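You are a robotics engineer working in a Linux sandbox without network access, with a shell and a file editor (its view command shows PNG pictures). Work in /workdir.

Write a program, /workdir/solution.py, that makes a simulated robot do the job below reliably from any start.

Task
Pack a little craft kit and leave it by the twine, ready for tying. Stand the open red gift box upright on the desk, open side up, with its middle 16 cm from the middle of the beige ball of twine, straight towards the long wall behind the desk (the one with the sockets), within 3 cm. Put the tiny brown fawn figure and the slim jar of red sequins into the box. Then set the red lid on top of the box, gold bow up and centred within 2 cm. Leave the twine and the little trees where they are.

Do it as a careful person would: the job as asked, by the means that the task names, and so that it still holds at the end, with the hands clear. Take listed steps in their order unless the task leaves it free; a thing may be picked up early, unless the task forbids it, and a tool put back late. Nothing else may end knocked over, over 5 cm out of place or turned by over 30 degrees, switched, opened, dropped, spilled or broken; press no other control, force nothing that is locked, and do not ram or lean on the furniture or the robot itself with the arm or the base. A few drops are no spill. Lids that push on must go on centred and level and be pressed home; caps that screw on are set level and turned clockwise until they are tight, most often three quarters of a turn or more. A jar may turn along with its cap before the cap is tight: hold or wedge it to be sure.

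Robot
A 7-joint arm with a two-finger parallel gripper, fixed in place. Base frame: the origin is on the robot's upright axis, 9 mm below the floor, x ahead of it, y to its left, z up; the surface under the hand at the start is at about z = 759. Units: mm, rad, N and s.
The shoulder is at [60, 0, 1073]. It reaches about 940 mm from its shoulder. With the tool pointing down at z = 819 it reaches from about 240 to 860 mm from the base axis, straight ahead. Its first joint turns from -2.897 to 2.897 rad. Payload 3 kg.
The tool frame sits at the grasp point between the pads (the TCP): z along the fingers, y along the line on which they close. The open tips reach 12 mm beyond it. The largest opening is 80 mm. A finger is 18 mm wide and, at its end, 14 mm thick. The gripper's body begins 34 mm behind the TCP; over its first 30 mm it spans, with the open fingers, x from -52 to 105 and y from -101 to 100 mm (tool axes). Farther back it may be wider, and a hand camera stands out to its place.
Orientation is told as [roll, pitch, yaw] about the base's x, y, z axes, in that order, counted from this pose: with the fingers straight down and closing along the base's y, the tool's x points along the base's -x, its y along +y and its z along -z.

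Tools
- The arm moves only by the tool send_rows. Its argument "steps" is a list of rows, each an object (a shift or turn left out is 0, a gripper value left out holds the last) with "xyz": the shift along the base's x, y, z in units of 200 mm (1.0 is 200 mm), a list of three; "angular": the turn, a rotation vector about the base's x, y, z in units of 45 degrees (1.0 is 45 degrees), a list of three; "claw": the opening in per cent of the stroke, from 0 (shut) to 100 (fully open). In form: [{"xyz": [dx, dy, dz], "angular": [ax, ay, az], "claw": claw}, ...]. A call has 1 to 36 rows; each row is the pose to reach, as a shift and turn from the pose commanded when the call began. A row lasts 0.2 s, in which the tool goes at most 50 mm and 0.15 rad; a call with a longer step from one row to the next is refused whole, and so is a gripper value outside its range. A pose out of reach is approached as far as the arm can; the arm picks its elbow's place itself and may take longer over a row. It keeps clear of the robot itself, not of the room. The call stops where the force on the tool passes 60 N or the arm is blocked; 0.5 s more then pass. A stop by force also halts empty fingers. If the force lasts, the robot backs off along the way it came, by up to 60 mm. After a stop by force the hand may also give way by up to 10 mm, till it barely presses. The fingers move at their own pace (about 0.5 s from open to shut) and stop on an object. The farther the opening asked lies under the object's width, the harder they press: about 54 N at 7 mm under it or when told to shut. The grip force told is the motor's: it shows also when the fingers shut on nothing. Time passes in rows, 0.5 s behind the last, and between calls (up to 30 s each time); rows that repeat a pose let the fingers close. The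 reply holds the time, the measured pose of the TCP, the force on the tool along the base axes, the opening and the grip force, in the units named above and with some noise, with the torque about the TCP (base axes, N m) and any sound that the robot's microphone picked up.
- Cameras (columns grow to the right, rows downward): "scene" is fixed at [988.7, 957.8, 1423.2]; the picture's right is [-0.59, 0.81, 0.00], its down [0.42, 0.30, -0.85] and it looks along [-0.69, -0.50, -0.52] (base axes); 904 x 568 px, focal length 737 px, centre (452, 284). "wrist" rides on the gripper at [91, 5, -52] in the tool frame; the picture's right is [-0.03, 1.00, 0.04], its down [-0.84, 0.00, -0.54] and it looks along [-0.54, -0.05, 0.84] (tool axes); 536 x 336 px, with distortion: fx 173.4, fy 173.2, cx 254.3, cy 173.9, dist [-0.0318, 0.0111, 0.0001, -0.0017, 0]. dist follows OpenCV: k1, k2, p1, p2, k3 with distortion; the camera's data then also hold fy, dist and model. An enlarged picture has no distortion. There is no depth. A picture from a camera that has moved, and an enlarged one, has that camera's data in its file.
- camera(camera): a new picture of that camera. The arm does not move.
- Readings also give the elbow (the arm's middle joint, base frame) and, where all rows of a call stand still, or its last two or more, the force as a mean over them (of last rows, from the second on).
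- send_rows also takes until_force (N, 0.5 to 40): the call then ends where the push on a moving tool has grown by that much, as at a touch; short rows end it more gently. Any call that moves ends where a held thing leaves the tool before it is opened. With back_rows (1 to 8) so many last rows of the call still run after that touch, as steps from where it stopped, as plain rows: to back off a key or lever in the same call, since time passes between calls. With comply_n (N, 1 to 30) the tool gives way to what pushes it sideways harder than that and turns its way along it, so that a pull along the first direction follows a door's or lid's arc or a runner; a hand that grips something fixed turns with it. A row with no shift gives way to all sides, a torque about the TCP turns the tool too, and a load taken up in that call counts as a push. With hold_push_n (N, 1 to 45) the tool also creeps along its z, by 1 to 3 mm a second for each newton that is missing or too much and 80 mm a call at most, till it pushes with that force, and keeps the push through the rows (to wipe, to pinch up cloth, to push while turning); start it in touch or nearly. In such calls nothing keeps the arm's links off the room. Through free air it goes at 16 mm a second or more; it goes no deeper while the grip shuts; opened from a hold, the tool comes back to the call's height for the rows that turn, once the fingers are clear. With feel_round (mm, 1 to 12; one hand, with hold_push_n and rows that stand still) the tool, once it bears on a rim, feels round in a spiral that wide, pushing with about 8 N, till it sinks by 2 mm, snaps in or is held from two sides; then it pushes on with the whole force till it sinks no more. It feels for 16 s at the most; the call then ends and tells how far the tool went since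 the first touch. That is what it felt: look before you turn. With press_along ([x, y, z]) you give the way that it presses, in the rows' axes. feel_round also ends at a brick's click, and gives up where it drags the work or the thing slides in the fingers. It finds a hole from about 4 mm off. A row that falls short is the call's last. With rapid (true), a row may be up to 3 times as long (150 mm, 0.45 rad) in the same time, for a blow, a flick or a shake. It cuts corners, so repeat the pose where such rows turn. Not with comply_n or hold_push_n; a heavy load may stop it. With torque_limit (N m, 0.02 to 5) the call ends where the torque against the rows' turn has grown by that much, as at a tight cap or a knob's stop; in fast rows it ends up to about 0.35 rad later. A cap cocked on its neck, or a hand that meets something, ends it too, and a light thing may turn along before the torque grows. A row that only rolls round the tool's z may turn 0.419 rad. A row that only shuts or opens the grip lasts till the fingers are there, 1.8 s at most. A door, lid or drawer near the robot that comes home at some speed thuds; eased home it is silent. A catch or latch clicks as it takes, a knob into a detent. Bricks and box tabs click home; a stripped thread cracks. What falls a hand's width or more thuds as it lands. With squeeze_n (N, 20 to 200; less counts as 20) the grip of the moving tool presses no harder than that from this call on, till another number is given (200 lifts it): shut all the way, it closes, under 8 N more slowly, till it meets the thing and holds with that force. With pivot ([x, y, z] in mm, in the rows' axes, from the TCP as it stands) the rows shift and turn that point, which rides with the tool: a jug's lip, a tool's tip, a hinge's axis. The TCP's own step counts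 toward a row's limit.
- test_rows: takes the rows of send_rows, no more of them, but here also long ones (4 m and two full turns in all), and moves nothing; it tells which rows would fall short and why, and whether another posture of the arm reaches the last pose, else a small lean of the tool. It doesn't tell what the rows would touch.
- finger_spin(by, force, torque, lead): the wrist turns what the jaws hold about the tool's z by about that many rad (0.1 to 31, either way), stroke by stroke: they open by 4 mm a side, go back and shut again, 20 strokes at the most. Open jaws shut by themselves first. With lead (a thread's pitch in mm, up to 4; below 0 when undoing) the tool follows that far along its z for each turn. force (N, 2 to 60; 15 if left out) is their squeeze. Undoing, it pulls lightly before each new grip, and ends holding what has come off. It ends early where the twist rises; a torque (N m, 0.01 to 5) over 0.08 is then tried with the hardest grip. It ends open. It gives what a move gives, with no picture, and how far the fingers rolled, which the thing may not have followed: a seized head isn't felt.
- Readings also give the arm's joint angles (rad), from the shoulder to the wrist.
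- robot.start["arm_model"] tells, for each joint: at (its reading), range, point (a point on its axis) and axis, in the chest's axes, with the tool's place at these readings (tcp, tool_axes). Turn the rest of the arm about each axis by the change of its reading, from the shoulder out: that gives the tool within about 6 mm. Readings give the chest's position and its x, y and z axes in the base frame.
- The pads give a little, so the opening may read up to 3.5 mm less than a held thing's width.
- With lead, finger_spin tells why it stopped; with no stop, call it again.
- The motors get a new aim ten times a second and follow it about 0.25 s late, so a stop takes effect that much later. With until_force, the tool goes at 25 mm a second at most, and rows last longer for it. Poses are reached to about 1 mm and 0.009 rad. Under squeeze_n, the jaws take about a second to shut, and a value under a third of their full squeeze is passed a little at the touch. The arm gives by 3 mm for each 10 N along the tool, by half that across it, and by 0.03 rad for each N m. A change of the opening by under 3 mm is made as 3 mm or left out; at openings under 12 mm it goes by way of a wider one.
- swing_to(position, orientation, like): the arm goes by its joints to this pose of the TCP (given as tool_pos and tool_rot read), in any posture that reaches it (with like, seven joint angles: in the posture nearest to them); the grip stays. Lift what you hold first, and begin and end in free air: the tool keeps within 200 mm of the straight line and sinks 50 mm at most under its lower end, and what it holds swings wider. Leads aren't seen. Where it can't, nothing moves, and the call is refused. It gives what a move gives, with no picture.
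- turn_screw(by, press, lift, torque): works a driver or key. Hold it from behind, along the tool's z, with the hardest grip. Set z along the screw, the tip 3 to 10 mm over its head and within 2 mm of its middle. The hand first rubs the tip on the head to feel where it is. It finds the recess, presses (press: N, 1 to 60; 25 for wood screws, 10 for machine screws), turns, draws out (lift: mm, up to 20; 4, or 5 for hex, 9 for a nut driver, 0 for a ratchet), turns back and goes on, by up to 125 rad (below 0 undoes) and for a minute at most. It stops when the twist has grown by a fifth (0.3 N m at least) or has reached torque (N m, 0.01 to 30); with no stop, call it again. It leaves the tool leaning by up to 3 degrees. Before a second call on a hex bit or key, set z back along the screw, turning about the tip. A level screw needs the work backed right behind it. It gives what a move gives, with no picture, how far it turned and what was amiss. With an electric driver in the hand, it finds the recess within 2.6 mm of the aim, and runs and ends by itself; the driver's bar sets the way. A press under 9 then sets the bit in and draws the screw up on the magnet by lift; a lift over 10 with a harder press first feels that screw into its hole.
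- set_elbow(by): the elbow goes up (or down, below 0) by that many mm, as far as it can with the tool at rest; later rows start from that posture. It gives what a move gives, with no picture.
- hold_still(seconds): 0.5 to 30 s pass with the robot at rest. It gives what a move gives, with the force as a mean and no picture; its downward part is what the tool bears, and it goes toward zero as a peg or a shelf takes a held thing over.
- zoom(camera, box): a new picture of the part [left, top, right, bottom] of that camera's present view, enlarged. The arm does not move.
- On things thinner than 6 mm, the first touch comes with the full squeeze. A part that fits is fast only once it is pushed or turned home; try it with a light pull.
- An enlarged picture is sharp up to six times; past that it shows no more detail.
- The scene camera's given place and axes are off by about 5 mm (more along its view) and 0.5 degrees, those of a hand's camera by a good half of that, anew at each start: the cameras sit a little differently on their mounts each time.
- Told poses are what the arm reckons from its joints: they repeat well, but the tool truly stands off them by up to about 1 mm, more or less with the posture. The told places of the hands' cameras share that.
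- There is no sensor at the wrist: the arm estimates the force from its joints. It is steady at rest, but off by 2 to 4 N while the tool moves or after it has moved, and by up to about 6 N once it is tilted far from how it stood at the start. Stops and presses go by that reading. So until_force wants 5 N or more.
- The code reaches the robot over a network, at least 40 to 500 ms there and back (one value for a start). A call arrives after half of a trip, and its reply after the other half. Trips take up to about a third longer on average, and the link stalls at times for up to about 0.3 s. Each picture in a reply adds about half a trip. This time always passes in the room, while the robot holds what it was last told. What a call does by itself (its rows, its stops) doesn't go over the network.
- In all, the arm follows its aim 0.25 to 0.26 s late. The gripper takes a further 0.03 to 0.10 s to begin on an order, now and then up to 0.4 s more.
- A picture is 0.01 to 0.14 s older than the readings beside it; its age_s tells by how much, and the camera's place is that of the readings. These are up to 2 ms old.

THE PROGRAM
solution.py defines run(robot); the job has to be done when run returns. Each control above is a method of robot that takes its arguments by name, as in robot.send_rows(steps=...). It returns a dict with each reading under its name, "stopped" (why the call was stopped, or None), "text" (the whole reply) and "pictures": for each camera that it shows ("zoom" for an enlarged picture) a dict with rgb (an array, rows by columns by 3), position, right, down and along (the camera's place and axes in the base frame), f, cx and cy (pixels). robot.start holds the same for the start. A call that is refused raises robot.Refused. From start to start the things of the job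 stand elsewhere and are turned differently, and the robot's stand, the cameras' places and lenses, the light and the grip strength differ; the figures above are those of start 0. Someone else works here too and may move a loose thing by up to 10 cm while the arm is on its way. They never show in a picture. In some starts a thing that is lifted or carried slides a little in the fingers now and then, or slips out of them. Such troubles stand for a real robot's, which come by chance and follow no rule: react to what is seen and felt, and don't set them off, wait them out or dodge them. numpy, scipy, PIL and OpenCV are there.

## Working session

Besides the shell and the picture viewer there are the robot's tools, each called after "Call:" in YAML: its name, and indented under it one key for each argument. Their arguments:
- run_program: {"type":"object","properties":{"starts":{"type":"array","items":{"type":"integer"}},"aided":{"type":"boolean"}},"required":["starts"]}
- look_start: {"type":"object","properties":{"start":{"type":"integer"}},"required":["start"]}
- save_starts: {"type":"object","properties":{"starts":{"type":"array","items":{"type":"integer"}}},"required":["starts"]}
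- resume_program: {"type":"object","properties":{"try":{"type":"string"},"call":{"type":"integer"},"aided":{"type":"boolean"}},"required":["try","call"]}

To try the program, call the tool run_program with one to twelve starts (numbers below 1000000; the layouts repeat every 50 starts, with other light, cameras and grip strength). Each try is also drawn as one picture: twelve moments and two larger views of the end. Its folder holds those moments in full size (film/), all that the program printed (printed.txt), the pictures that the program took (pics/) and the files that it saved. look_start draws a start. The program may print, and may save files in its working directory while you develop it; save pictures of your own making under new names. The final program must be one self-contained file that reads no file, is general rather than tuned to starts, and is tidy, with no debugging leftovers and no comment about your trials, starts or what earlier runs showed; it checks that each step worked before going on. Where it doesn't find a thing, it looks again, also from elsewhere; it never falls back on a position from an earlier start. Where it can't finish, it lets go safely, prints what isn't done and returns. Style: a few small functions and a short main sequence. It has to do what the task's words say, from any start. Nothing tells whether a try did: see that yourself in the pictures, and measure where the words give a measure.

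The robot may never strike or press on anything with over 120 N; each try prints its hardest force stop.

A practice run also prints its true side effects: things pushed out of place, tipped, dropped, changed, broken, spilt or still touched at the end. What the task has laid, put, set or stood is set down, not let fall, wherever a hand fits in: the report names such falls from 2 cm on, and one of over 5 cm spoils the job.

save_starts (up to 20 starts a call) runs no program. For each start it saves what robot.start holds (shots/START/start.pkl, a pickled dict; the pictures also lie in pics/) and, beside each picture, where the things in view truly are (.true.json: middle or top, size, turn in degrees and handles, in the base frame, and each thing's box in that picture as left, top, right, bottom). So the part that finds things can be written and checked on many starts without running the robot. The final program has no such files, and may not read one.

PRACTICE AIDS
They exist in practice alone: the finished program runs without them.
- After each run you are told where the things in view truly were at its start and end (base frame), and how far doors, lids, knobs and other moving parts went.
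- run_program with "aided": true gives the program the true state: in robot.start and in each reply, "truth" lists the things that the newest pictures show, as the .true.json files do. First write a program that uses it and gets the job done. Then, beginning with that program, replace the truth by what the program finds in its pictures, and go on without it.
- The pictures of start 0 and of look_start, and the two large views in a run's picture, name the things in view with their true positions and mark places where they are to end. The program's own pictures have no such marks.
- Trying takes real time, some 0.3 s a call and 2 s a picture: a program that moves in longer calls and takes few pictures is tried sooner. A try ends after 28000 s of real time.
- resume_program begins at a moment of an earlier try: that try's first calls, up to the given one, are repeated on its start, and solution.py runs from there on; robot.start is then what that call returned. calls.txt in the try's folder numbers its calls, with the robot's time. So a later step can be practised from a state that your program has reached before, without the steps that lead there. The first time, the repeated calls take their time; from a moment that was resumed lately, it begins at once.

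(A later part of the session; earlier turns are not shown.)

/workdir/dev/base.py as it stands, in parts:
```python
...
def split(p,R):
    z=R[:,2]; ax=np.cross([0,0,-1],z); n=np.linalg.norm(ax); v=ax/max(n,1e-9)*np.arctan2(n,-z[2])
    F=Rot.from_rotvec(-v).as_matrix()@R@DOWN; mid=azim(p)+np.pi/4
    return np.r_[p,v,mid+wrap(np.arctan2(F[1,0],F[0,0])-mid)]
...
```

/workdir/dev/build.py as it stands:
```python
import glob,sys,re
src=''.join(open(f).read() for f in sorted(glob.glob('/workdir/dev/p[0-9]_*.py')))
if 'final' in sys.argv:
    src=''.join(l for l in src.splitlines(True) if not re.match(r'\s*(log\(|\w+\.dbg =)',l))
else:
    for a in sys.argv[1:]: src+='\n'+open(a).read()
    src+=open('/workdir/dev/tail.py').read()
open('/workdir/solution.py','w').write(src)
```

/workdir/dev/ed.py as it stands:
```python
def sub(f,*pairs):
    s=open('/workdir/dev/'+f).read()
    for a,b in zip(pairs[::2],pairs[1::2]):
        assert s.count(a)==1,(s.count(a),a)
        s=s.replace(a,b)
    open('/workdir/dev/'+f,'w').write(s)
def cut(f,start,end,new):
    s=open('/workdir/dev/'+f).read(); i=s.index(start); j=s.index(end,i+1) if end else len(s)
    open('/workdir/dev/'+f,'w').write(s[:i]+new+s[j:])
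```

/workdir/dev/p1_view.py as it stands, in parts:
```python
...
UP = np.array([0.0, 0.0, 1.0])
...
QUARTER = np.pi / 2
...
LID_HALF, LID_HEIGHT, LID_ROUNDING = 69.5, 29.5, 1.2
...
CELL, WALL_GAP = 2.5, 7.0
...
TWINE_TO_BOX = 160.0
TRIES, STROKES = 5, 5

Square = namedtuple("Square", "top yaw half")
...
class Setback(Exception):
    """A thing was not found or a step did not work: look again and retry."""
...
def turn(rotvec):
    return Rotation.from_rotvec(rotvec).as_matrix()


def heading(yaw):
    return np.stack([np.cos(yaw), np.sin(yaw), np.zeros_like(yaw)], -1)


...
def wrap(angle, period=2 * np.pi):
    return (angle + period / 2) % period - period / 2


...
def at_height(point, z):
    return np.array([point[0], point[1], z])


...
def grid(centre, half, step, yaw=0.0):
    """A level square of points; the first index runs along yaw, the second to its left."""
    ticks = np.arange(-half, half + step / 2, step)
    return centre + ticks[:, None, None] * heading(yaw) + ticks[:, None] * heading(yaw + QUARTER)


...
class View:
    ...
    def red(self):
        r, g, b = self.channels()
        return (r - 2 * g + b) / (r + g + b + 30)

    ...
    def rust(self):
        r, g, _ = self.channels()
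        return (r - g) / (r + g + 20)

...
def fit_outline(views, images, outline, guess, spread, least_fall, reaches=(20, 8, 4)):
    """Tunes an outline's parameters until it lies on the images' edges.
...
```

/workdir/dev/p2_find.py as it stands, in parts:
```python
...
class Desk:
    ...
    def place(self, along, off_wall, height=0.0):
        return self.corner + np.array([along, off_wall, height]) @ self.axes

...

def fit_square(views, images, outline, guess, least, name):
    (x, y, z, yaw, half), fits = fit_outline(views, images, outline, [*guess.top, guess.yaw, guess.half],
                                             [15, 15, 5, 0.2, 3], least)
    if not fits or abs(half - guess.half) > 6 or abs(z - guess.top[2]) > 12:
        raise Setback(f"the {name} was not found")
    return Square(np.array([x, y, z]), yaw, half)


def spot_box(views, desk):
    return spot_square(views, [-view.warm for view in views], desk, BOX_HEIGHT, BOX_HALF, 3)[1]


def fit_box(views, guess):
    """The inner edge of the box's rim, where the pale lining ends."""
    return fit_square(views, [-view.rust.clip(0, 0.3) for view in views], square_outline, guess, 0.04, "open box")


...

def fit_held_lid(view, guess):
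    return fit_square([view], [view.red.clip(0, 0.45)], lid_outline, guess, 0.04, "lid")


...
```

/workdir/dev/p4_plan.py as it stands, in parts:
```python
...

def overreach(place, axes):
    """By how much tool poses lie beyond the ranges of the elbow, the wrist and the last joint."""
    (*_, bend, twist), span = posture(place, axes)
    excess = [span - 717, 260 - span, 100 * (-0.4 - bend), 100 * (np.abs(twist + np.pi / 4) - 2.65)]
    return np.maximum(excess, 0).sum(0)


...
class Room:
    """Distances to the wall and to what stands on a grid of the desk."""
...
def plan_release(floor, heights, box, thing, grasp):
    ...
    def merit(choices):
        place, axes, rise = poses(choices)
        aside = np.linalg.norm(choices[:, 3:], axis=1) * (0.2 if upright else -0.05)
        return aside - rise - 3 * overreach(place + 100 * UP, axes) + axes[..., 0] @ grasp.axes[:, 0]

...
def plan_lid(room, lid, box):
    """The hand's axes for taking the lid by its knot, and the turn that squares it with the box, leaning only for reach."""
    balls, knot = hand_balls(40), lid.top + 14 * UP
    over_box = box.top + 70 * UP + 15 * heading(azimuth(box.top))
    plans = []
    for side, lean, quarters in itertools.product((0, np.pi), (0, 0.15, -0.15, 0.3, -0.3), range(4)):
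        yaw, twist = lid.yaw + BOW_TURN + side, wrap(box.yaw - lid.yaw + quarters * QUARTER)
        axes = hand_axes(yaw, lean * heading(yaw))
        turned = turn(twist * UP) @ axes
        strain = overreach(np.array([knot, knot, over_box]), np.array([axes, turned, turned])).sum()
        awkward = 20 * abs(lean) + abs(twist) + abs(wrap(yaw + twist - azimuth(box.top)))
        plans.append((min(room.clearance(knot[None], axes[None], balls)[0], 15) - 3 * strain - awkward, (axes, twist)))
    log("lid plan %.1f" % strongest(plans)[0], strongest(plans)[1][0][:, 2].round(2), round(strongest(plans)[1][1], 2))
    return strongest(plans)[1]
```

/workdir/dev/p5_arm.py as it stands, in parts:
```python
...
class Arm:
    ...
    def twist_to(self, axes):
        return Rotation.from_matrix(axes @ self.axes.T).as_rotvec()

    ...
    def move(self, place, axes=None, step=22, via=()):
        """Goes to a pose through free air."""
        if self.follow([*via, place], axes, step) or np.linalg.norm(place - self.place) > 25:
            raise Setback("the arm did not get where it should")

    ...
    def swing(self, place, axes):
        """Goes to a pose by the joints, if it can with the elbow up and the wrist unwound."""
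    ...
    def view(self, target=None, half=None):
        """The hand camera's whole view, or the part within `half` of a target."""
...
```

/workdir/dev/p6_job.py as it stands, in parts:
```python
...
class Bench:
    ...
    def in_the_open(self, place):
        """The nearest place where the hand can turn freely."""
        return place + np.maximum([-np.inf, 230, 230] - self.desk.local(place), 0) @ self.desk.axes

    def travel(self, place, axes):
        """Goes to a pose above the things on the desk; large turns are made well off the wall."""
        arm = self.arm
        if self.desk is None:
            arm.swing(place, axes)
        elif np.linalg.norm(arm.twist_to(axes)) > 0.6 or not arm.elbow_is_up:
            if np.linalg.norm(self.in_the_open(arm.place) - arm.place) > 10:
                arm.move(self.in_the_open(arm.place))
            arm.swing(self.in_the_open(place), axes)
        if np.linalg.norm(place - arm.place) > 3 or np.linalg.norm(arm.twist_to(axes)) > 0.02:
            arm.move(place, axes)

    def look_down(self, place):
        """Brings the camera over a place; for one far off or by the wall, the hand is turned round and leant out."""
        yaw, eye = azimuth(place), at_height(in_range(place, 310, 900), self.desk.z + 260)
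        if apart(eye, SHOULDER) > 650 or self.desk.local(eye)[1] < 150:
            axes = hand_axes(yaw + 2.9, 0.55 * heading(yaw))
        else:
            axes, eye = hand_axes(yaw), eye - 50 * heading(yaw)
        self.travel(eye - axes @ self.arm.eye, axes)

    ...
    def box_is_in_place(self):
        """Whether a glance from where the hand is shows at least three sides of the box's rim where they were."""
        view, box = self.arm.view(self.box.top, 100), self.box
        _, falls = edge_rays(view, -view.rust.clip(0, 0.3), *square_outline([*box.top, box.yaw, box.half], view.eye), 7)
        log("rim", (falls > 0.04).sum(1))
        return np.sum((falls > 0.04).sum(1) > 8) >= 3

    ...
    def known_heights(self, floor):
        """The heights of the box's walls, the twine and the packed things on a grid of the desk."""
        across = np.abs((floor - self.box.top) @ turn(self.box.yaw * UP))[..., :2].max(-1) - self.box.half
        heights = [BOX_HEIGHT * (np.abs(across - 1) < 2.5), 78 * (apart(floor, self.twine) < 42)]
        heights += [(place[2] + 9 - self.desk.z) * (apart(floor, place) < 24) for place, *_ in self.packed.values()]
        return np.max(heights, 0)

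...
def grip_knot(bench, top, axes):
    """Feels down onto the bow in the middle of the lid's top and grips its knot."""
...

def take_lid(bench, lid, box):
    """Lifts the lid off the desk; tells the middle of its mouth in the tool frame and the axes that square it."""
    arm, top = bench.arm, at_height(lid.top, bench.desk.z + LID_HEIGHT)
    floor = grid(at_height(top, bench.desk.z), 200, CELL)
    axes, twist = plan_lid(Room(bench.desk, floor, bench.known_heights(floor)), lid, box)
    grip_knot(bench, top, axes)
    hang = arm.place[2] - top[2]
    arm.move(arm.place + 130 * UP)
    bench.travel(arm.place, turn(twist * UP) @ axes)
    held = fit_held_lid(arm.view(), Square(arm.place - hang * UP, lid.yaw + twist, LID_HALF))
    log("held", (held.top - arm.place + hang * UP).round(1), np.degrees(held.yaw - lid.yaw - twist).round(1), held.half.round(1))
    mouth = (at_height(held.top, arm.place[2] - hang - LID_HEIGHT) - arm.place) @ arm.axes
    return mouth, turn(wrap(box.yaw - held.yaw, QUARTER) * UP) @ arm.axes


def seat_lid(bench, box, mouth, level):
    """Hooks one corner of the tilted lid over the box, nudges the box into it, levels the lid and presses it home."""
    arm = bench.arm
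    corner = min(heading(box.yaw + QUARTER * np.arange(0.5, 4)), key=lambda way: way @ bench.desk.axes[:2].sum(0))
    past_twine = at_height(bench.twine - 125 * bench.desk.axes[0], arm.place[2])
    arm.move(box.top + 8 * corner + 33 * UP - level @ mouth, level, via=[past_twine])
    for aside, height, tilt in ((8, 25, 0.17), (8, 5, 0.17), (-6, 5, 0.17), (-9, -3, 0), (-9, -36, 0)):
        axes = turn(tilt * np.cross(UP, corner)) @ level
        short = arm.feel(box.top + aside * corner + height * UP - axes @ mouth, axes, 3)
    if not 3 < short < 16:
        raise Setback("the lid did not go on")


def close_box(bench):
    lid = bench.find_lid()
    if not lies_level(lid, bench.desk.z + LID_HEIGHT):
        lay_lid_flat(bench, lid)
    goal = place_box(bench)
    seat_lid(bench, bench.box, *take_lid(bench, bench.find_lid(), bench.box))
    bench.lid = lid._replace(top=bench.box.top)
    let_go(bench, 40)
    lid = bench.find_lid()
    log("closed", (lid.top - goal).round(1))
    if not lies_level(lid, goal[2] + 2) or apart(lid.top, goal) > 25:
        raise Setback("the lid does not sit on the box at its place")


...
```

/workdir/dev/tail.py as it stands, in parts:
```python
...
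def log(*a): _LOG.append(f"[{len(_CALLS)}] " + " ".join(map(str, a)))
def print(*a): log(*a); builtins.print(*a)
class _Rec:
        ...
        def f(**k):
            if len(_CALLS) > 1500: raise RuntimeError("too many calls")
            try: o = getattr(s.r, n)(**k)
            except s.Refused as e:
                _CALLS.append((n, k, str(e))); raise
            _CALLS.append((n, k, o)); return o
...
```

View /tmp/a.png

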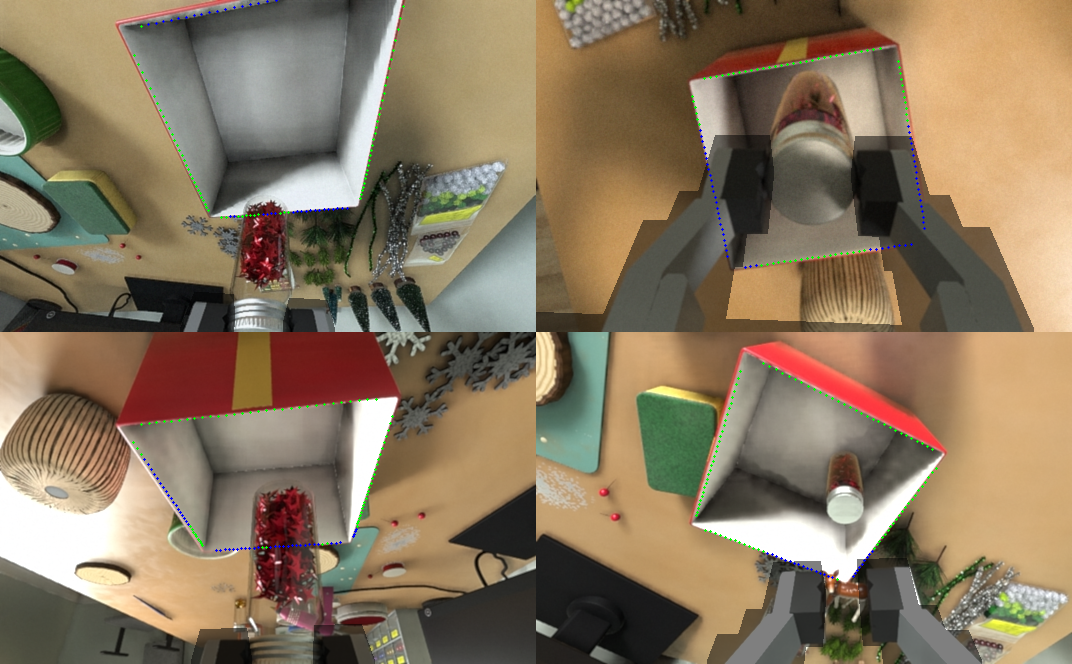

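```bash
cd /workdir/dev; cat > /tmp/e.py <<'E'
from ed import *
sub('p6_job.py','''shows at least three sides of the box's rim where they were.''','''shows much of the box's rim where it was.''','return np.sum((falls > 0.04).sum(1) > 8) >= 3','return np.sum(falls > 0.04) > 42')
cut('p6_job.py','    def travel(','    def look_down','''    def travel(self, place, axes):
        """Goes to a pose above the things on the desk; large turns and changes of posture are made well off the wall."""
        arm = self.arm
        if self.desk is None:
            return arm.swing(place, axes)
        if np.linalg.norm(arm.twist_to(axes)) < 0.6 and arm.elbow_is_up:
            arm.move(place, axes)
        if np.linalg.norm(arm.twist_to(axes)) > 0.1 or not arm.elbow_is_up:
            arm.move(self.in_the_open(arm.place))
            arm.swing(self.in_the_open(place), axes)
            arm.move(place, axes)

''')
sub('p4_plan.py','''def overreach(place, axes):
''','''def overreach(place, axes, twist_range=2.65):
''','np.pi / 4) - 2.65)','np.pi / 4) - twist_range)','overreach(place + 100 * UP, axes)','overreach(place + 100 * UP, axes, 2.3)','np.array([axes, turned, turned])).sum()','np.array([axes, turned, turned]), 2.3).sum()')
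sub('p1_view.py','TRIES, STROKES = 5, 5','TRIES, STROKES = 8, 5')
cut('p6_job.py','def take_lid(','    for aside, height','''def fetch_lid(bench, lid, box):
    """Brings the lid round the twine; tells the middle of its mouth in the tool frame and the axes that square it."""
    arm, top = bench.arm, at_height(lid.top, bench.desk.z + LID_HEIGHT)
    floor = grid(at_height(top, bench.desk.z), 200, CELL)
    axes, twist = plan_lid(Room(bench.desk, floor, bench.known_heights(floor)), lid, box)
    grip_knot(bench, top, axes)
    hang = arm.place[2] - top[2]
    arm.move(arm.place + 130 * UP)
    bench.travel(at_height(bench.twine - 125 * bench.desk.axes[0], arm.place[2]), turn(twist * UP) @ axes)
    held = fit_held_lid(arm.view(), Square(arm.place - hang * UP, lid.yaw + twist, LID_HALF))
    log("held", (held.top - arm.place + hang * UP).round(1), np.degrees(held.yaw - lid.yaw - twist).round(1), np.round(held.half, 1))
    mouth = (at_height(held.top, arm.place[2] - hang - LID_HEIGHT) - arm.place) @ arm.axes
    return mouth, turn(wrap(box.yaw - held.yaw, QUARTER) * UP) @ arm.axes


def seat_lid(bench, box, mouth, level):
    """Hooks one corner of the tilted lid over the box, nudges the box into it, levels the lid and presses it home."""
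    arm = bench.arm
    corner = min(heading(box.yaw + QUARTER * np.arange(0.5, 4)), key=lambda way: way @ bench.desk.axes[:2].sum(0))
    bench.travel(box.top + 8 * corner + 33 * UP - level @ mouth, level)
''')
sub('p6_job.py','*take_lid(','*fetch_lid(','''    hang = arm.place[2] - top[2]
''','''    hang = turn(twist * UP) @ (arm.place - top)
''','Square(arm.place - hang * UP,','Square(arm.place - hang,','arm.place + hang * UP)','arm.place + hang)','arm.place[2] - hang - LID','arm.place[2] - hang[2] - LID')
cut('p2_find.py','def fit_square','def spot_box','''def fit_square(views, images, outline, guess):
    """The square near the guess whose outline lies on the images' edges, if there is one."""
    (x, y, z, yaw, half), fits = fit_outline(views, images, outline, [*guess.top, guess.yaw, guess.half],
                                             [15, 15, 5, 0.2, 3], 0.04)
    if fits and abs(half - guess.half) < 6 and abs(z - guess.top[2]) < 12:
        return Square(np.array([x, y, z]), yaw, half)
    return None


''')
sub('p2_find.py','''    return fit_square(views, [-view.rust.clip(0, 0.3) for view in views], square_outline, guess, 0.04, "open box")
''','''    box = fit_square(views, [-view.rust.clip(0, 0.3) for view in views], square_outline, guess)
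    if box is None:
        raise Setback("the open box was not found")
    return box
''','''def fit_held_lid(view, guess):
    return fit_square([view], [view.red.clip(0, 0.45)], lid_outline, guess, 0.04, "lid")
''','''def fit_held_lid(view, taken):
    """The lid in the hand as the view shows it or, where glare hides its edges, as it was taken."""
    return fit_square([view], [view.red.clip(0, 0.45)], lid_outline, taken) or taken
''')
E
PYTHONPATH=$PYTHONPATH:. python3 /tmp/e.py; python3 build.py; cat > res.py <<'E'
import sys,re,glob
for d in sorted(glob.glob(f'/workdir/runs/{sys.argv[1]}*')):
    t=open(d+'/log.txt').read(); f=lambda p:re.findall(p,t)
    print(d.split('_')[-1],'grips',' '.join(f(r'grip 0 (\S+)')),'| gaps',' '.join(a+'/'+b for a,b in f(r'grasp gap (\S+) mid \[.* (\d+)\.\]')),'| rim',[sum(map(int,r.split())) for r in f(r'rim \[(.*)\]')],'gain',[max(map(int,r.split())) for r in f(r'gain \[(.*)\]')],'cands',len(f('cand')),'refind',len(f('refind')),'held',' '.join(f(r'held (.*)')[-1].split()) if f('held ') else '',' '.join(''.join(f(r'closed.*')).split()))
E
```

```text
(no output)
```

Call:
run_program:
  starts: [7,9,11,12,14,15,16,17,18,19]

```text
start 7: the program ran to its end; ended at 430 s after 253 calls; force stops 1, the hardest at 60 N; side effects: none; picture: runs/032_start7/film.png
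truly, at the start (base frame, mm): gift box middle [399.0, 390.0, 806.0], turned 141.0 degrees; craft desk top [692.0, 1012.0, 757.0], turned 44.0 degrees; sequin jar middle [135.0, 815.0, 795.0], turned 59.0 degrees; box lid middle [537.0, 216.0, 783.0], turned 167.0 degrees; ball of twine middle [548.0, 418.0, 792.0], turned 44.0 degrees; white pom-pom middle [182.0, 431.0, 762.0], turned 44.0 degrees; white pom-pom middle [189.0, 441.0, 762.0], turned 44.0 degrees; white pom-pom middle [194.0, 449.0, 762.0], turned 44.0 degrees; white pom-pom middle [200.0, 457.0, 762.0], turned 44.0 degrees; white pom-pom middle [205.0, 465.0, 762.0], turned 44.0 degrees; white pom-pom middle [179.0, 441.0, 762.0], turned 44.0 degrees; white pom-pom middle [184.0, 449.0, 762.0], turned 44.0 degrees; white pom-pom middle [210.0, 473.0, 762.0], turned 44.0 degrees; white pom-pom middle [190.0, 458.0, 762.0], turned 44.0 degrees; white pom-pom middle [215.0, 481.0, 762.0], turned 44.0 degrees; white pom-pom middle [195.0, 466.0, 762.0], turned 44.0 degrees
truly, at the end (base frame, mm): gift box middle [443.0, 531.0, 806.0], turned 135.0 degrees; craft desk top [692.0, 1012.0, 757.0], turned 44.0 degrees; box lid middle [443.0, 531.0, 854.0], turned -135.0 degrees; ball of twine middle [548.0, 418.0, 792.0], turned 44.0 degrees; pine pick middle [328.0, 615.0, 774.0], turned 44.0 degrees; pine pick middle [287.0, 587.0, 774.0], turned 44.0 degrees; glitter snowflake middle [365.0, 689.0, 760.0], turned -141.0 degrees; pine pick middle [319.0, 670.0, 775.0], turned 44.0 degrees; white glue pot middle [646.0, 688.0, 780.0], turned 44.0 degrees; pine pick middle [265.0, 644.0, 774.0], turned 44.0 degrees; pine pick middle [243.0, 610.0, 775.0], turned 44.0 degrees; glitter snowflake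 middle [340.0, 714.0, 760.0], turned 13.0 degrees; white pom-pom middle [220.0, 490.0, 762.0], turned 44.0 degrees; white pom-pom middle [215.0, 481.0, 762.0], turned 44.0 degrees; white pom-pom middle [211.0, 493.0, 762.0], turned 44.0 degrees; white pom-pom middle [210.0, 473.0, 762.0], turned 44.0 degrees
The kit is packed.

start 9: the program ran to its end; ended at 421 s after 254 calls; force stops 0; side effects: none; picture: runs/032_start9/film.png
truly, at the start (base frame, mm): gift box middle [424.0, 97.0, 808.0], turned 6.0 degrees; craft desk top [1122.0, 361.0, 760.0], turned 6.0 degrees; fawn figurine middle [471.0, 611.0, 774.0], turned -120.0 degrees; sequin jar middle [538.0, 574.0, 798.0], turned -8.0 degrees; box lid middle [606.0, -228.0, 785.0], turned -175.0 degrees; berry zip bag middle [351.0, 394.0, 763.0]; pom-pom zip bag middle [381.0, 287.0, 763.0]; tinsel pipe cleaner middle [407.0, 379.0, 765.0]; tinsel pipe cleaner middle [413.0, 353.0, 764.0]; tall green bottle-brush tree middle [352.0, 508.0, 808.0], turned 6.0 degrees; tinsel pipe cleaner middle [414.0, 357.0, 762.0]; white pom-pom middle [419.0, 278.0, 765.0], turned 6.0 degrees; tinsel pipe cleaner middle [431.0, 373.0, 763.0]; white pom-pom middle [360.0, 228.0, 765.0], turned 6.0 degrees; tinsel pipe cleaner middle [444.0, 358.0, 763.0]; tinsel pipe cleaner middle [464.0, 347.0, 767.0]
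truly, at the end (base frame, mm): gift box middle [550.0, 151.0, 808.0], turned 6.0 degrees; craft desk top [1122.0, 361.0, 760.0], turned 6.0 degrees; box lid middle [550.0, 150.0, 856.0], turned -174.0 degrees; ball of twine middle [561.0, -3.0, 793.0], turned 6.0 degrees; pine pick middle [589.0, 279.0, 776.0], turned 6.0 degrees; pine pick middle [539.0, 284.0, 776.0], turned 6.0 degrees; white pom-pom middle [426.0, 250.0, 764.0], turned 6.0 degrees; white pom-pom middle [417.0, 246.0, 765.0], turned 6.0 degrees; white pom-pom middle [408.0, 243.0, 764.0], turned 6.0 degrees; white pom-pom middle [421.0, 258.0, 764.0], turned 6.0 degrees; white pom-pom middle [399.0, 240.0, 764.0], turned 6.0 degrees; white pom-pom middle [413.0, 255.0, 764.0], turned 6.0 degrees; neon yellow pom-pom middle [422.0, 268.0, 765.0], turned 6.0 degrees; white pom-pom middle [401.0, 250.0, 764.0], turned 6.0 degrees; white pom-pom middle [390.0, 237.0, 764.0], turned 6.0 degrees; white pom-pom middle [412.0, 265.0, 765.0], turned 6.0 degrees
The kit is packed.

start 11: the program ran to its end; ended at 510 s after 287 calls; force stops 0; side effects: none; picture: runs/032_start11/film.png
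truly, at the start (base frame, mm): gift box middle [299.0, 297.0, 802.0], turned 123.0 degrees; fawn figurine middle [29.0, 495.0, 768.0], turned 13.0 degrees; sequin jar middle [154.0, 763.0, 792.0], turned 24.0 degrees; box lid middle [389.0, 106.0, 780.0], turned -155.0 degrees; tall green bottle-brush tree middle [22.0, 616.0, 805.0], turned 39.0 degrees; wired craft berry middle [98.0, 483.0, 758.0], turned -25.0 degrees; berry zip bag middle [84.0, 521.0, 757.0]; wired craft berry middle [94.0, 517.0, 758.0], turned -120.0 degrees; leaning frosted bottle-brush tree middle [52.0, 660.0, 802.0], turned 39.0 degrees; tinsel pipe cleaner middle [152.0, 535.0, 763.0]; dark green pom-pom middle [151.0, 432.0, 759.0], turned 39.0 degrees; tinsel pipe cleaner middle [159.0, 520.0, 758.0]; pom-pom zip bag middle [169.0, 447.0, 757.0]; light green pom-pom middle [160.0, 422.0, 759.0], turned 39.0 degrees; tinsel pipe cleaner middle [157.0, 524.0, 756.0]; neon yellow pom-pom middle [174.0, 431.0, 759.0], turned 39.0 degrees
truly, at the end (base frame, mm): gift box middle [433.0, 449.0, 802.0], turned 130.0 degrees; craft desk top [744.0, 920.0, 754.0], turned 39.0 degrees; box lid middle [433.0, 449.0, 850.0], turned -141.0 degrees; ball of twine middle [527.0, 328.0, 786.0], turned 39.0 degrees; pine pick middle [346.0, 556.0, 771.0], turned 39.0 degrees; pine pick middle [303.0, 533.0, 771.0], turned 39.0 degrees; white glue pot middle [610.0, 573.0, 777.0], turned 56.0 degrees; pine pick middle [342.0, 613.0, 772.0], turned 39.0 degrees; glitter snowflake middle [390.0, 627.0, 756.0], turned -146.0 degrees; white pom-pom middle [227.0, 442.0, 759.0], turned 39.0 degrees; white pom-pom middle [222.0, 434.0, 759.0], turned 39.0 degrees; pine pick middle [261.0, 560.0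, 772.0], turned 39.0 degrees; pine pick middle [286.0, 592.0, 771.0], turned 39.0 degrees; glitter snowflake middle [452.0, 660.0, 755.0], turned -5.0 degrees; white pom-pom middle [218.0, 446.0, 758.0], turned 39.0 degrees; white pom-pom middle [216.0, 426.0, 758.0], turned 39.0 degrees
Setback: a thing slipped out of the fingers.
The kit is packed.

start 12: the program ran to its end; ended at 427 s after 258 calls; force stops 0; side effects: none; picture: runs/032_start12/film.png
truly, at the start (base frame, mm): gift box middle [480.0, -14.0, 802.0], turned -4.0 degrees; craft desk top [1208.0, 236.0, 753.0], turned 0.0 degrees; fawn figurine middle [577.0, 399.0, 767.0], turned 19.0 degrees; sequin jar middle [667.0, 498.0, 791.0], turned 1.0 degrees; box lid middle [521.0, -204.0, 779.0], turned 128.0 degrees; ball of twine middle [754.0, -83.0, 791.0], turned 0.0 degrees
truly, at the end (base frame, mm): gift box middle [762.0, 71.0, 802.0], turned -1.0 degrees; craft desk top [1208.0, 236.0, 753.0], turned 0.0 degrees; box lid middle [761.0, 71.0, 850.0], turned 179.0 degrees; ball of twine middle [754.0, -83.0, 791.0], turned 0.0 degrees; white glue pot middle [947.0, 37.0, 776.0], turned 0.0 degrees; pine pick middle [670.0, 209.0, 771.0], turned 0.0 degrees; glitter snowflake middle [748.0, 236.0, 756.0], turned 175.0 degrees; glitter snowflake middle [845.0, 219.0, 754.0], turned 34.0 degrees; pine pick middle [702.0, 256.0, 771.0], turned 0.0 degrees; pine pick middle [621.0, 218.0, 770.0], turned 0.0 degrees; sponge middle [939.0, 214.0, 769.0]; glitter snowflake middle [748.0, 271.0, 756.0], turned -32.0 degrees; glitter snowflake middle [791.0, 273.0, 756.0], turned 169.0 degrees; pine pick middle [646.0, 274.0, 770.0], turned 0.0 degrees; glitter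 snowflake middle [747.0, 297.0, 756.0], turned 1.0 degrees; pine pick middle [606.0, 266.0, 772.0], turned 0.0 degrees
The kit is packed.

start 14: the program ran to its end; ended at 1136 s after 692 calls; force stops 0; side effects: none; picture: runs/032_start14/film.png
truly, at the start (base frame, mm): gift box middle [345.0, 405.0, 798.0], turned 33.0 degrees; craft desk top [639.0, 1026.0, 750.0], turned 42.0 degrees; fawn figurine middle [102.0, 889.0, 764.0], turned 157.0 degrees; sequin jar middle [44.0, 848.0, 788.0], turned 42.0 degrees; box lid middle [551.0, 241.0, 775.0], turned -127.0 degrees; white pom-pom middle [138.0, 505.0, 755.0], turned 43.0 degrees; white pom-pom middle [133.0, 497.0, 754.0], turned 42.0 degrees; white pom-pom middle [127.0, 490.0, 754.0], turned 42.0 degrees; white pom-pom middle [144.0, 513.0, 754.0], turned 42.0 degrees; white pom-pom middle [121.0, 482.0, 755.0], turned 42.0 degrees; white pom-pom middle [149.0, 521.0, 755.0], turned 42.0 degrees; white pom-pom middle [115.0, 473.0, 754.0], turned 42.0 degrees; white pom-pom middle [109.0, 464.0, 754.0], turned 42.0 degrees; white pom-pom middle [129.0, 506.0, 754.0], turned 42.0 degrees; white pom-pom middle [123.0, 499.0, 755.0], turned 42.0 degrees; white pom-pom middle [118.0, 491.0, 754.0], turned 42.0 degrees
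truly, at the end (base frame, mm): gift box middle [453.0, 633.0, 798.0], turned 42.0 degrees; craft desk top [639.0, 1026.0, 750.0], turned 42.0 degrees; box lid middle [452.0, 633.0, 846.0], turned -138.0 degrees; ball of twine middle [551.0, 517.0, 782.0], turned 42.0 degrees; white glue pot middle [582.0, 703.0, 772.0], turned 42.0 degrees; sponge middle [435.0, 821.0, 766.0]; glitter snowflake middle [301.0, 715.0, 752.0], turned -143.0 degrees; pine pick middle [261.0, 642.0, 767.0], turned 42.0 degrees; pine pick middle [254.0, 698.0, 768.0], turned 42.0 degrees; glitter snowflake middle [307.0, 772.0, 753.0], turned -148.0 degrees; glitter snowflake middle [277.0, 741.0, 753.0], turned 11.0 degrees; pine pick middle [219.0, 616.0, 766.0], turned 42.0 degrees; glitter snowflake middle [288.0, 795.0, 754.0], turned 11.0 degrees; glitter snowflake middle [259.0, 759.0, 753.0], turned 44.0 degrees; pine pick middle [200.0, 674.0, 766.0], turned 42.0 degrees; glitter snowflake middle [270.0, 805.0, 751.0], turned -141.0 degrees
Setback: the fingers missed the fawn.
Setback: the fingers missed the fawn.
Setback: there is no room to push the fawn.
The kit is packed.

start 15: the program ran to its end; ended at 1032 s after 672 calls; force stops 0; side effects: fir sprig was pushed out of place; picture: runs/032_start15/film.png
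truly, at the start (base frame, mm): gift box middle [344.0, 502.0, 792.0], turned -39.0 degrees; craft desk top [656.0, 1086.0, 743.0], turned 46.0 degrees; fawn figurine middle [29.0, 902.0, 757.0], turned -134.0 degrees; sequin jar middle [76.0, 886.0, 781.0], turned 56.0 degrees; box lid middle [656.0, 391.0, 769.0], turned -113.0 degrees
truly, at the end (base frame, mm): gift box middle [459.0, 724.0, 792.0], turned -44.0 degrees; fawn figurine middle [29.0, 902.0, 757.0], turned -134.0 degrees; sequin jar middle [159.0, 774.0, 758.0], turned 117.0 degrees; box lid middle [658.0, 395.0, 769.0], turned -113.0 degrees; sequin jar cap middle [128.0, 757.0, 758.0], turned 117.0 degrees; fir sprig middle [202.0, 749.0, 751.0], turned 59.0 degrees; fir sprig middle [179.0, 728.0, 751.0], turned 56.0 degrees; fir sprig middle [229.0, 780.0, 751.0], turned 82.0 degrees; mini gift parcel middle [221.0, 827.0, 753.0], turned 49.0 degrees; fir sprig middle [133.0, 827.0, 751.0], turned 47.0 degrees; fir sprig middle [157.0, 710.0, 751.0], turned 56.0 degrees; fir sprig middle [105.0, 790.0, 751.0], turned 40.0 degrees; mini gift parcel middle [208.0, 842.0, 753.0], turned 48.0 degrees; fir sprig middle [113.0, 818.0, 751.0], turned 46.0 degrees; mini teal bottle-brush tree middle [81.0, 826.0, 763.0], turned 46.0 degrees; mini gift parcel middle [195.0, 862.0, 753.0], turned 46.0 degrees
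Setback: a thing slipped out of the fingers.
Setback: the hand met something on its way to the jar.
Setback: the hand met something on its way to the jar.
Setback: the hand met something on its way to the jar.
Setback: the hand met something on its way to the jar.
Setback: the hand met something on its way to the jar.
Setback: the hand met something on its way to the jar.
Setback: the hand met something on its way to the jar.
Not done: put the jar into the box; put the fawn into the box; set the lid on the box.

start 16: the program ran to its end; ended at 426 s after 255 calls; force stops 0; side effects: none; picture: runs/032_start16/film.png
truly, at the start (base frame, mm): gift box middle [486.0, 78.0, 807.0], turned -79.0 degrees; craft desk top [1167.0, 348.0, 758.0], turned 1.0 degrees; fawn figurine middle [336.0, 593.0, 772.0], turned 108.0 degrees; sequin jar middle [607.0, 584.0, 797.0], turned -5.0 degrees; box lid middle [606.0, -127.0, 784.0], turned -102.0 degrees; white pom-pom middle [397.0, 271.0, 764.0], turned 1.0 degrees; white pom-pom middle [408.0, 273.0, 764.0], turned 1.0 degrees; white pom-pom middle [418.0, 275.0, 764.0], turned 1.0 degrees; white pom-pom middle [404.0, 289.0, 764.0], turned 1.0 degrees; white pom-pom middle [428.0, 278.0, 763.0], turned 1.0 degrees; white pom-pom middle [431.0, 287.0, 764.0], turned 1.0 degrees; white pom-pom middle [437.0, 280.0, 763.0], turned 1.0 degrees; neon yellow pom-pom middle [417.0, 312.0, 763.0], turned 1.0 degrees; white pom-pom middle [447.0, 282.0, 763.0], turned 1.0 degrees; white pom-pom middle [456.0, 284.0, 764.0], turned 1.0 degrees; dark green pom-pom middle [399.0, 326.0, 764.0], turned 1.0 degrees
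truly, at the end (base frame, mm): gift box middle [777.0, 202.0, 807.0], turned -89.0 degrees; craft desk top [1167.0, 348.0, 758.0], turned 1.0 degrees; box lid middle [777.0, 201.0, 855.0], turned -179.0 degrees; ball of twine middle [775.0, 48.0, 793.0], turned 1.0 degrees; white glue pot middle [912.0, 142.0, 781.0], turned 1.0 degrees; sponge middle [859.0, 326.0, 775.0]; glitter snowflake middle [773.0, 321.0, 760.0], turned -62.0 degrees; glitter snowflake middle [707.0, 334.0, 761.0], turned 176.0 degrees; pine pick middle [629.0, 305.0, 776.0], turned 1.0 degrees; glitter snowflake middle [749.0, 373.0, 761.0], turned 171.0 degrees; pine pick middle [660.0, 352.0, 776.0], turned 1.0 degrees; glitter snowflake middle [706.0, 370.0, 761.0], turned -30.0 degrees; pine pick middle [580.0, 313.0, 775.0], turned 1.0 degrees; glitter snowflake middle [704.0, 395.0, 762.0], turned 3.0 degrees; pine pick middle [604.0, 370.0, 776.0], turned 1.0 degrees; glitter snowflake middle [780.0, 430.0, 762.0], turned -66.0 degrees
The kit is packed.

start 17: the program ran to its end; ended at 490 s after 298 calls; force stops 0; side effects: none; picture: runs/032_start17/film.png
truly, at the start (base frame, mm): gift box middle [651.0, -22.0, 807.0], turned 179.0 degrees; craft desk top [1234.0, 236.0, 759.0], turned 0.0 degrees; fawn figurine middle [709.0, 489.0, 772.0], turned 83.0 degrees; sequin jar middle [677.0, 510.0, 797.0], turned -3.0 degrees; box lid middle [491.0, -241.0, 785.0], turned -147.0 degrees; ball of twine middle [785.0, -70.0, 791.0], turned 0.0 degrees; tinsel pipe cleaner middle [420.0, 126.0, 770.0]
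truly, at the end (base frame, mm): gift box middle [793.0, 82.0, 807.0], turned 179.0 degrees; craft desk top [1234.0, 236.0, 759.0], turned 0.0 degrees; box lid middle [793.0, 83.0, 855.0], turned 179.0 degrees; ball of twine middle [785.0, -70.0, 791.0], turned 0.0 degrees; white glue pot middle [973.0, 37.0, 782.0], turned 0.0 degrees; glitter snowflake middle [800.0, 222.0, 761.0], turned 7.0 degrees; pine pick middle [696.0, 209.0, 776.0], turned 0.0 degrees; glitter snowflake middle [775.0, 236.0, 760.0], turned 175.0 degrees; sponge middle [975.0, 178.0, 775.0]; pine pick middle [728.0, 255.0, 777.0], turned 0.0 degrees; glitter snowflake middle [877.0, 237.0, 760.0], turned -49.0 degrees; pine pick middle [647.0, 218.0, 776.0], turned 0.0 degrees; glitter snowflake middle [817.0, 273.0, 760.0], turned 169.0 degrees; pine pick middle [672.0, 274.0, 776.0], turned 0.0 degrees; glitter snowflake middle [773.0, 297.0, 762.0], turned 1.0 degrees; glitter snowflake middle [830.0, 301.0, 762.0], turned -37.0 degrees
Setback: a thing slipped out of the fingers.
The kit is packed.

start 18: the program ran to its end; ended at 508 s after 314 calls; force stops 0; side effects: none; picture: runs/032_start18/film.png
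truly, at the start (base frame, mm): gift box middle [414.0, 111.0, 799.0], turned 1.0 degrees; fawn figurine middle [454.0, 729.0, 765.0], turned -107.0 degrees; sequin jar middle [597.0, 680.0, 788.0], turned 24.0 degrees; box lid middle [456.0, -71.0, 776.0], turned -24.0 degrees; ball of twine middle [656.0, 111.0, 785.0], turned 5.0 degrees
truly, at the end (base frame, mm): gift box middle [653.0, 260.0, 799.0], turned 5.0 degrees; craft desk top [1173.0, 467.0, 750.0], turned 5.0 degrees; box lid middle [653.0, 260.0, 847.0], turned 5.0 degrees; ball of twine middle [656.0, 111.0, 785.0], turned 5.0 degrees; pine pick middle [644.0, 385.0, 767.0], turned -3.0 degrees; pine pick middle [590.0, 398.0, 768.0], turned 5.0 degrees; pine pick middle [668.0, 442.0, 769.0], turned 5.0 degrees; glitter snowflake middle [788.0, 419.0, 751.0], turned -52.0 degrees; pine pick middle [571.0, 444.0, 768.0], turned 5.0 degrees; pine pick middle [610.0, 456.0, 768.0], turned 5.0 degrees; white pom-pom middle [476.0, 366.0, 755.0], turned 5.0 degrees; white pom-pom middle [468.0, 362.0, 755.0], turned 5.0 degrees; white glue pot middle [931.0, 246.0, 773.0], turned 5.0 degrees; glitter snowflake middle [712.0, 462.0, 753.0], turned -27.0 degrees; white pom-pom middle [472.0, 374.0, 755.0], turned 5.0 degrees; white pom-pom middle [458.0, 359.0, 755.0], turned 5.0 degrees
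Setback: the fingers missed the lid.
Setback: the lid did not go on.
The kit is packed.

start 19: the program ran to its end; ended at 430 s after 257 calls; force stops 0; side effects: none; picture: runs/032_start19/film.png
truly, at the start (base frame, mm): gift box middle [252.0, 408.0, 799.0], turned -40.0 degrees; craft desk top [556.0, 1048.0, 751.0], turned 50.0 degrees; fawn figurine middle [16.0, 434.0, 765.0], turned 52.0 degrees; sequin jar middle [2.0, 792.0, 789.0], turned 55.0 degrees; box lid middle [413.0, 174.0, 777.0], turned 112.0 degrees; white pom-pom middle [136.0, 470.0, 756.0], turned 50.0 degrees; white pom-pom middle [132.0, 462.0, 756.0], turned 50.0 degrees; white pom-pom middle [140.0, 479.0, 756.0], turned 50.0 degrees; white pom-pom middle [128.0, 453.0, 756.0], turned 50.0 degrees; white pom-pom middle [123.0, 445.0, 756.0], turned 50.0 degrees; white pom-pom middle [118.0, 436.0, 756.0], turned 50.0 degrees; white pom-pom middle [114.0, 427.0, 756.0], turned 50.0 degrees; white pom-pom middle [123.0, 462.0, 756.0], turned 50.0 degrees; white pom-pom middle [108.0, 417.0, 756.0], turned 50.0 degrees; white pom-pom middle [127.0, 473.0, 756.0], turned 50.0 degrees; white pom-pom middle [118.0, 454.0, 756.0], turned 50.0 degrees
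truly, at the end (base frame, mm): gift box middle [430.0, 660.0, 799.0], turned -40.0 degrees; craft desk top [556.0, 1048.0, 751.0], turned 50.0 degrees; box lid middle [430.0, 661.0, 848.0], turned 51.0 degrees; ball of twine middle [546.0, 560.0, 788.0], turned 50.0 degrees; white glue pot middle [544.0, 720.0, 774.0], turned 50.0 degrees; glitter snowflake middle [345.0, 754.0, 752.0], turned 66.0 degrees; glitter snowflake middle [278.0, 691.0, 752.0], turned -136.0 degrees; sponge middle [381.0, 842.0, 767.0]; pine pick middle [235.0, 615.0, 767.0], turned 50.0 degrees; glitter snowflake middle [262.0, 749.0, 754.0], turned -140.0 degrees; pine pick middle [219.0, 669.0, 768.0], turned 50.0 degrees; glitter snowflake middle [237.0, 715.0, 754.0], turned 19.0 degrees; glitter snowflake middle [249.0, 772.0, 755.0], turned -5.0 degrees; pine pick middle [197.0, 583.0, 767.0], turned 50.0 degrees; glitter snowflake middle [216.0, 730.0, 754.0], turned 52.0 degrees; wood slice middle [540.0, 911.0, 759.0], turned 50.0 degrees
The kit is packed.
```

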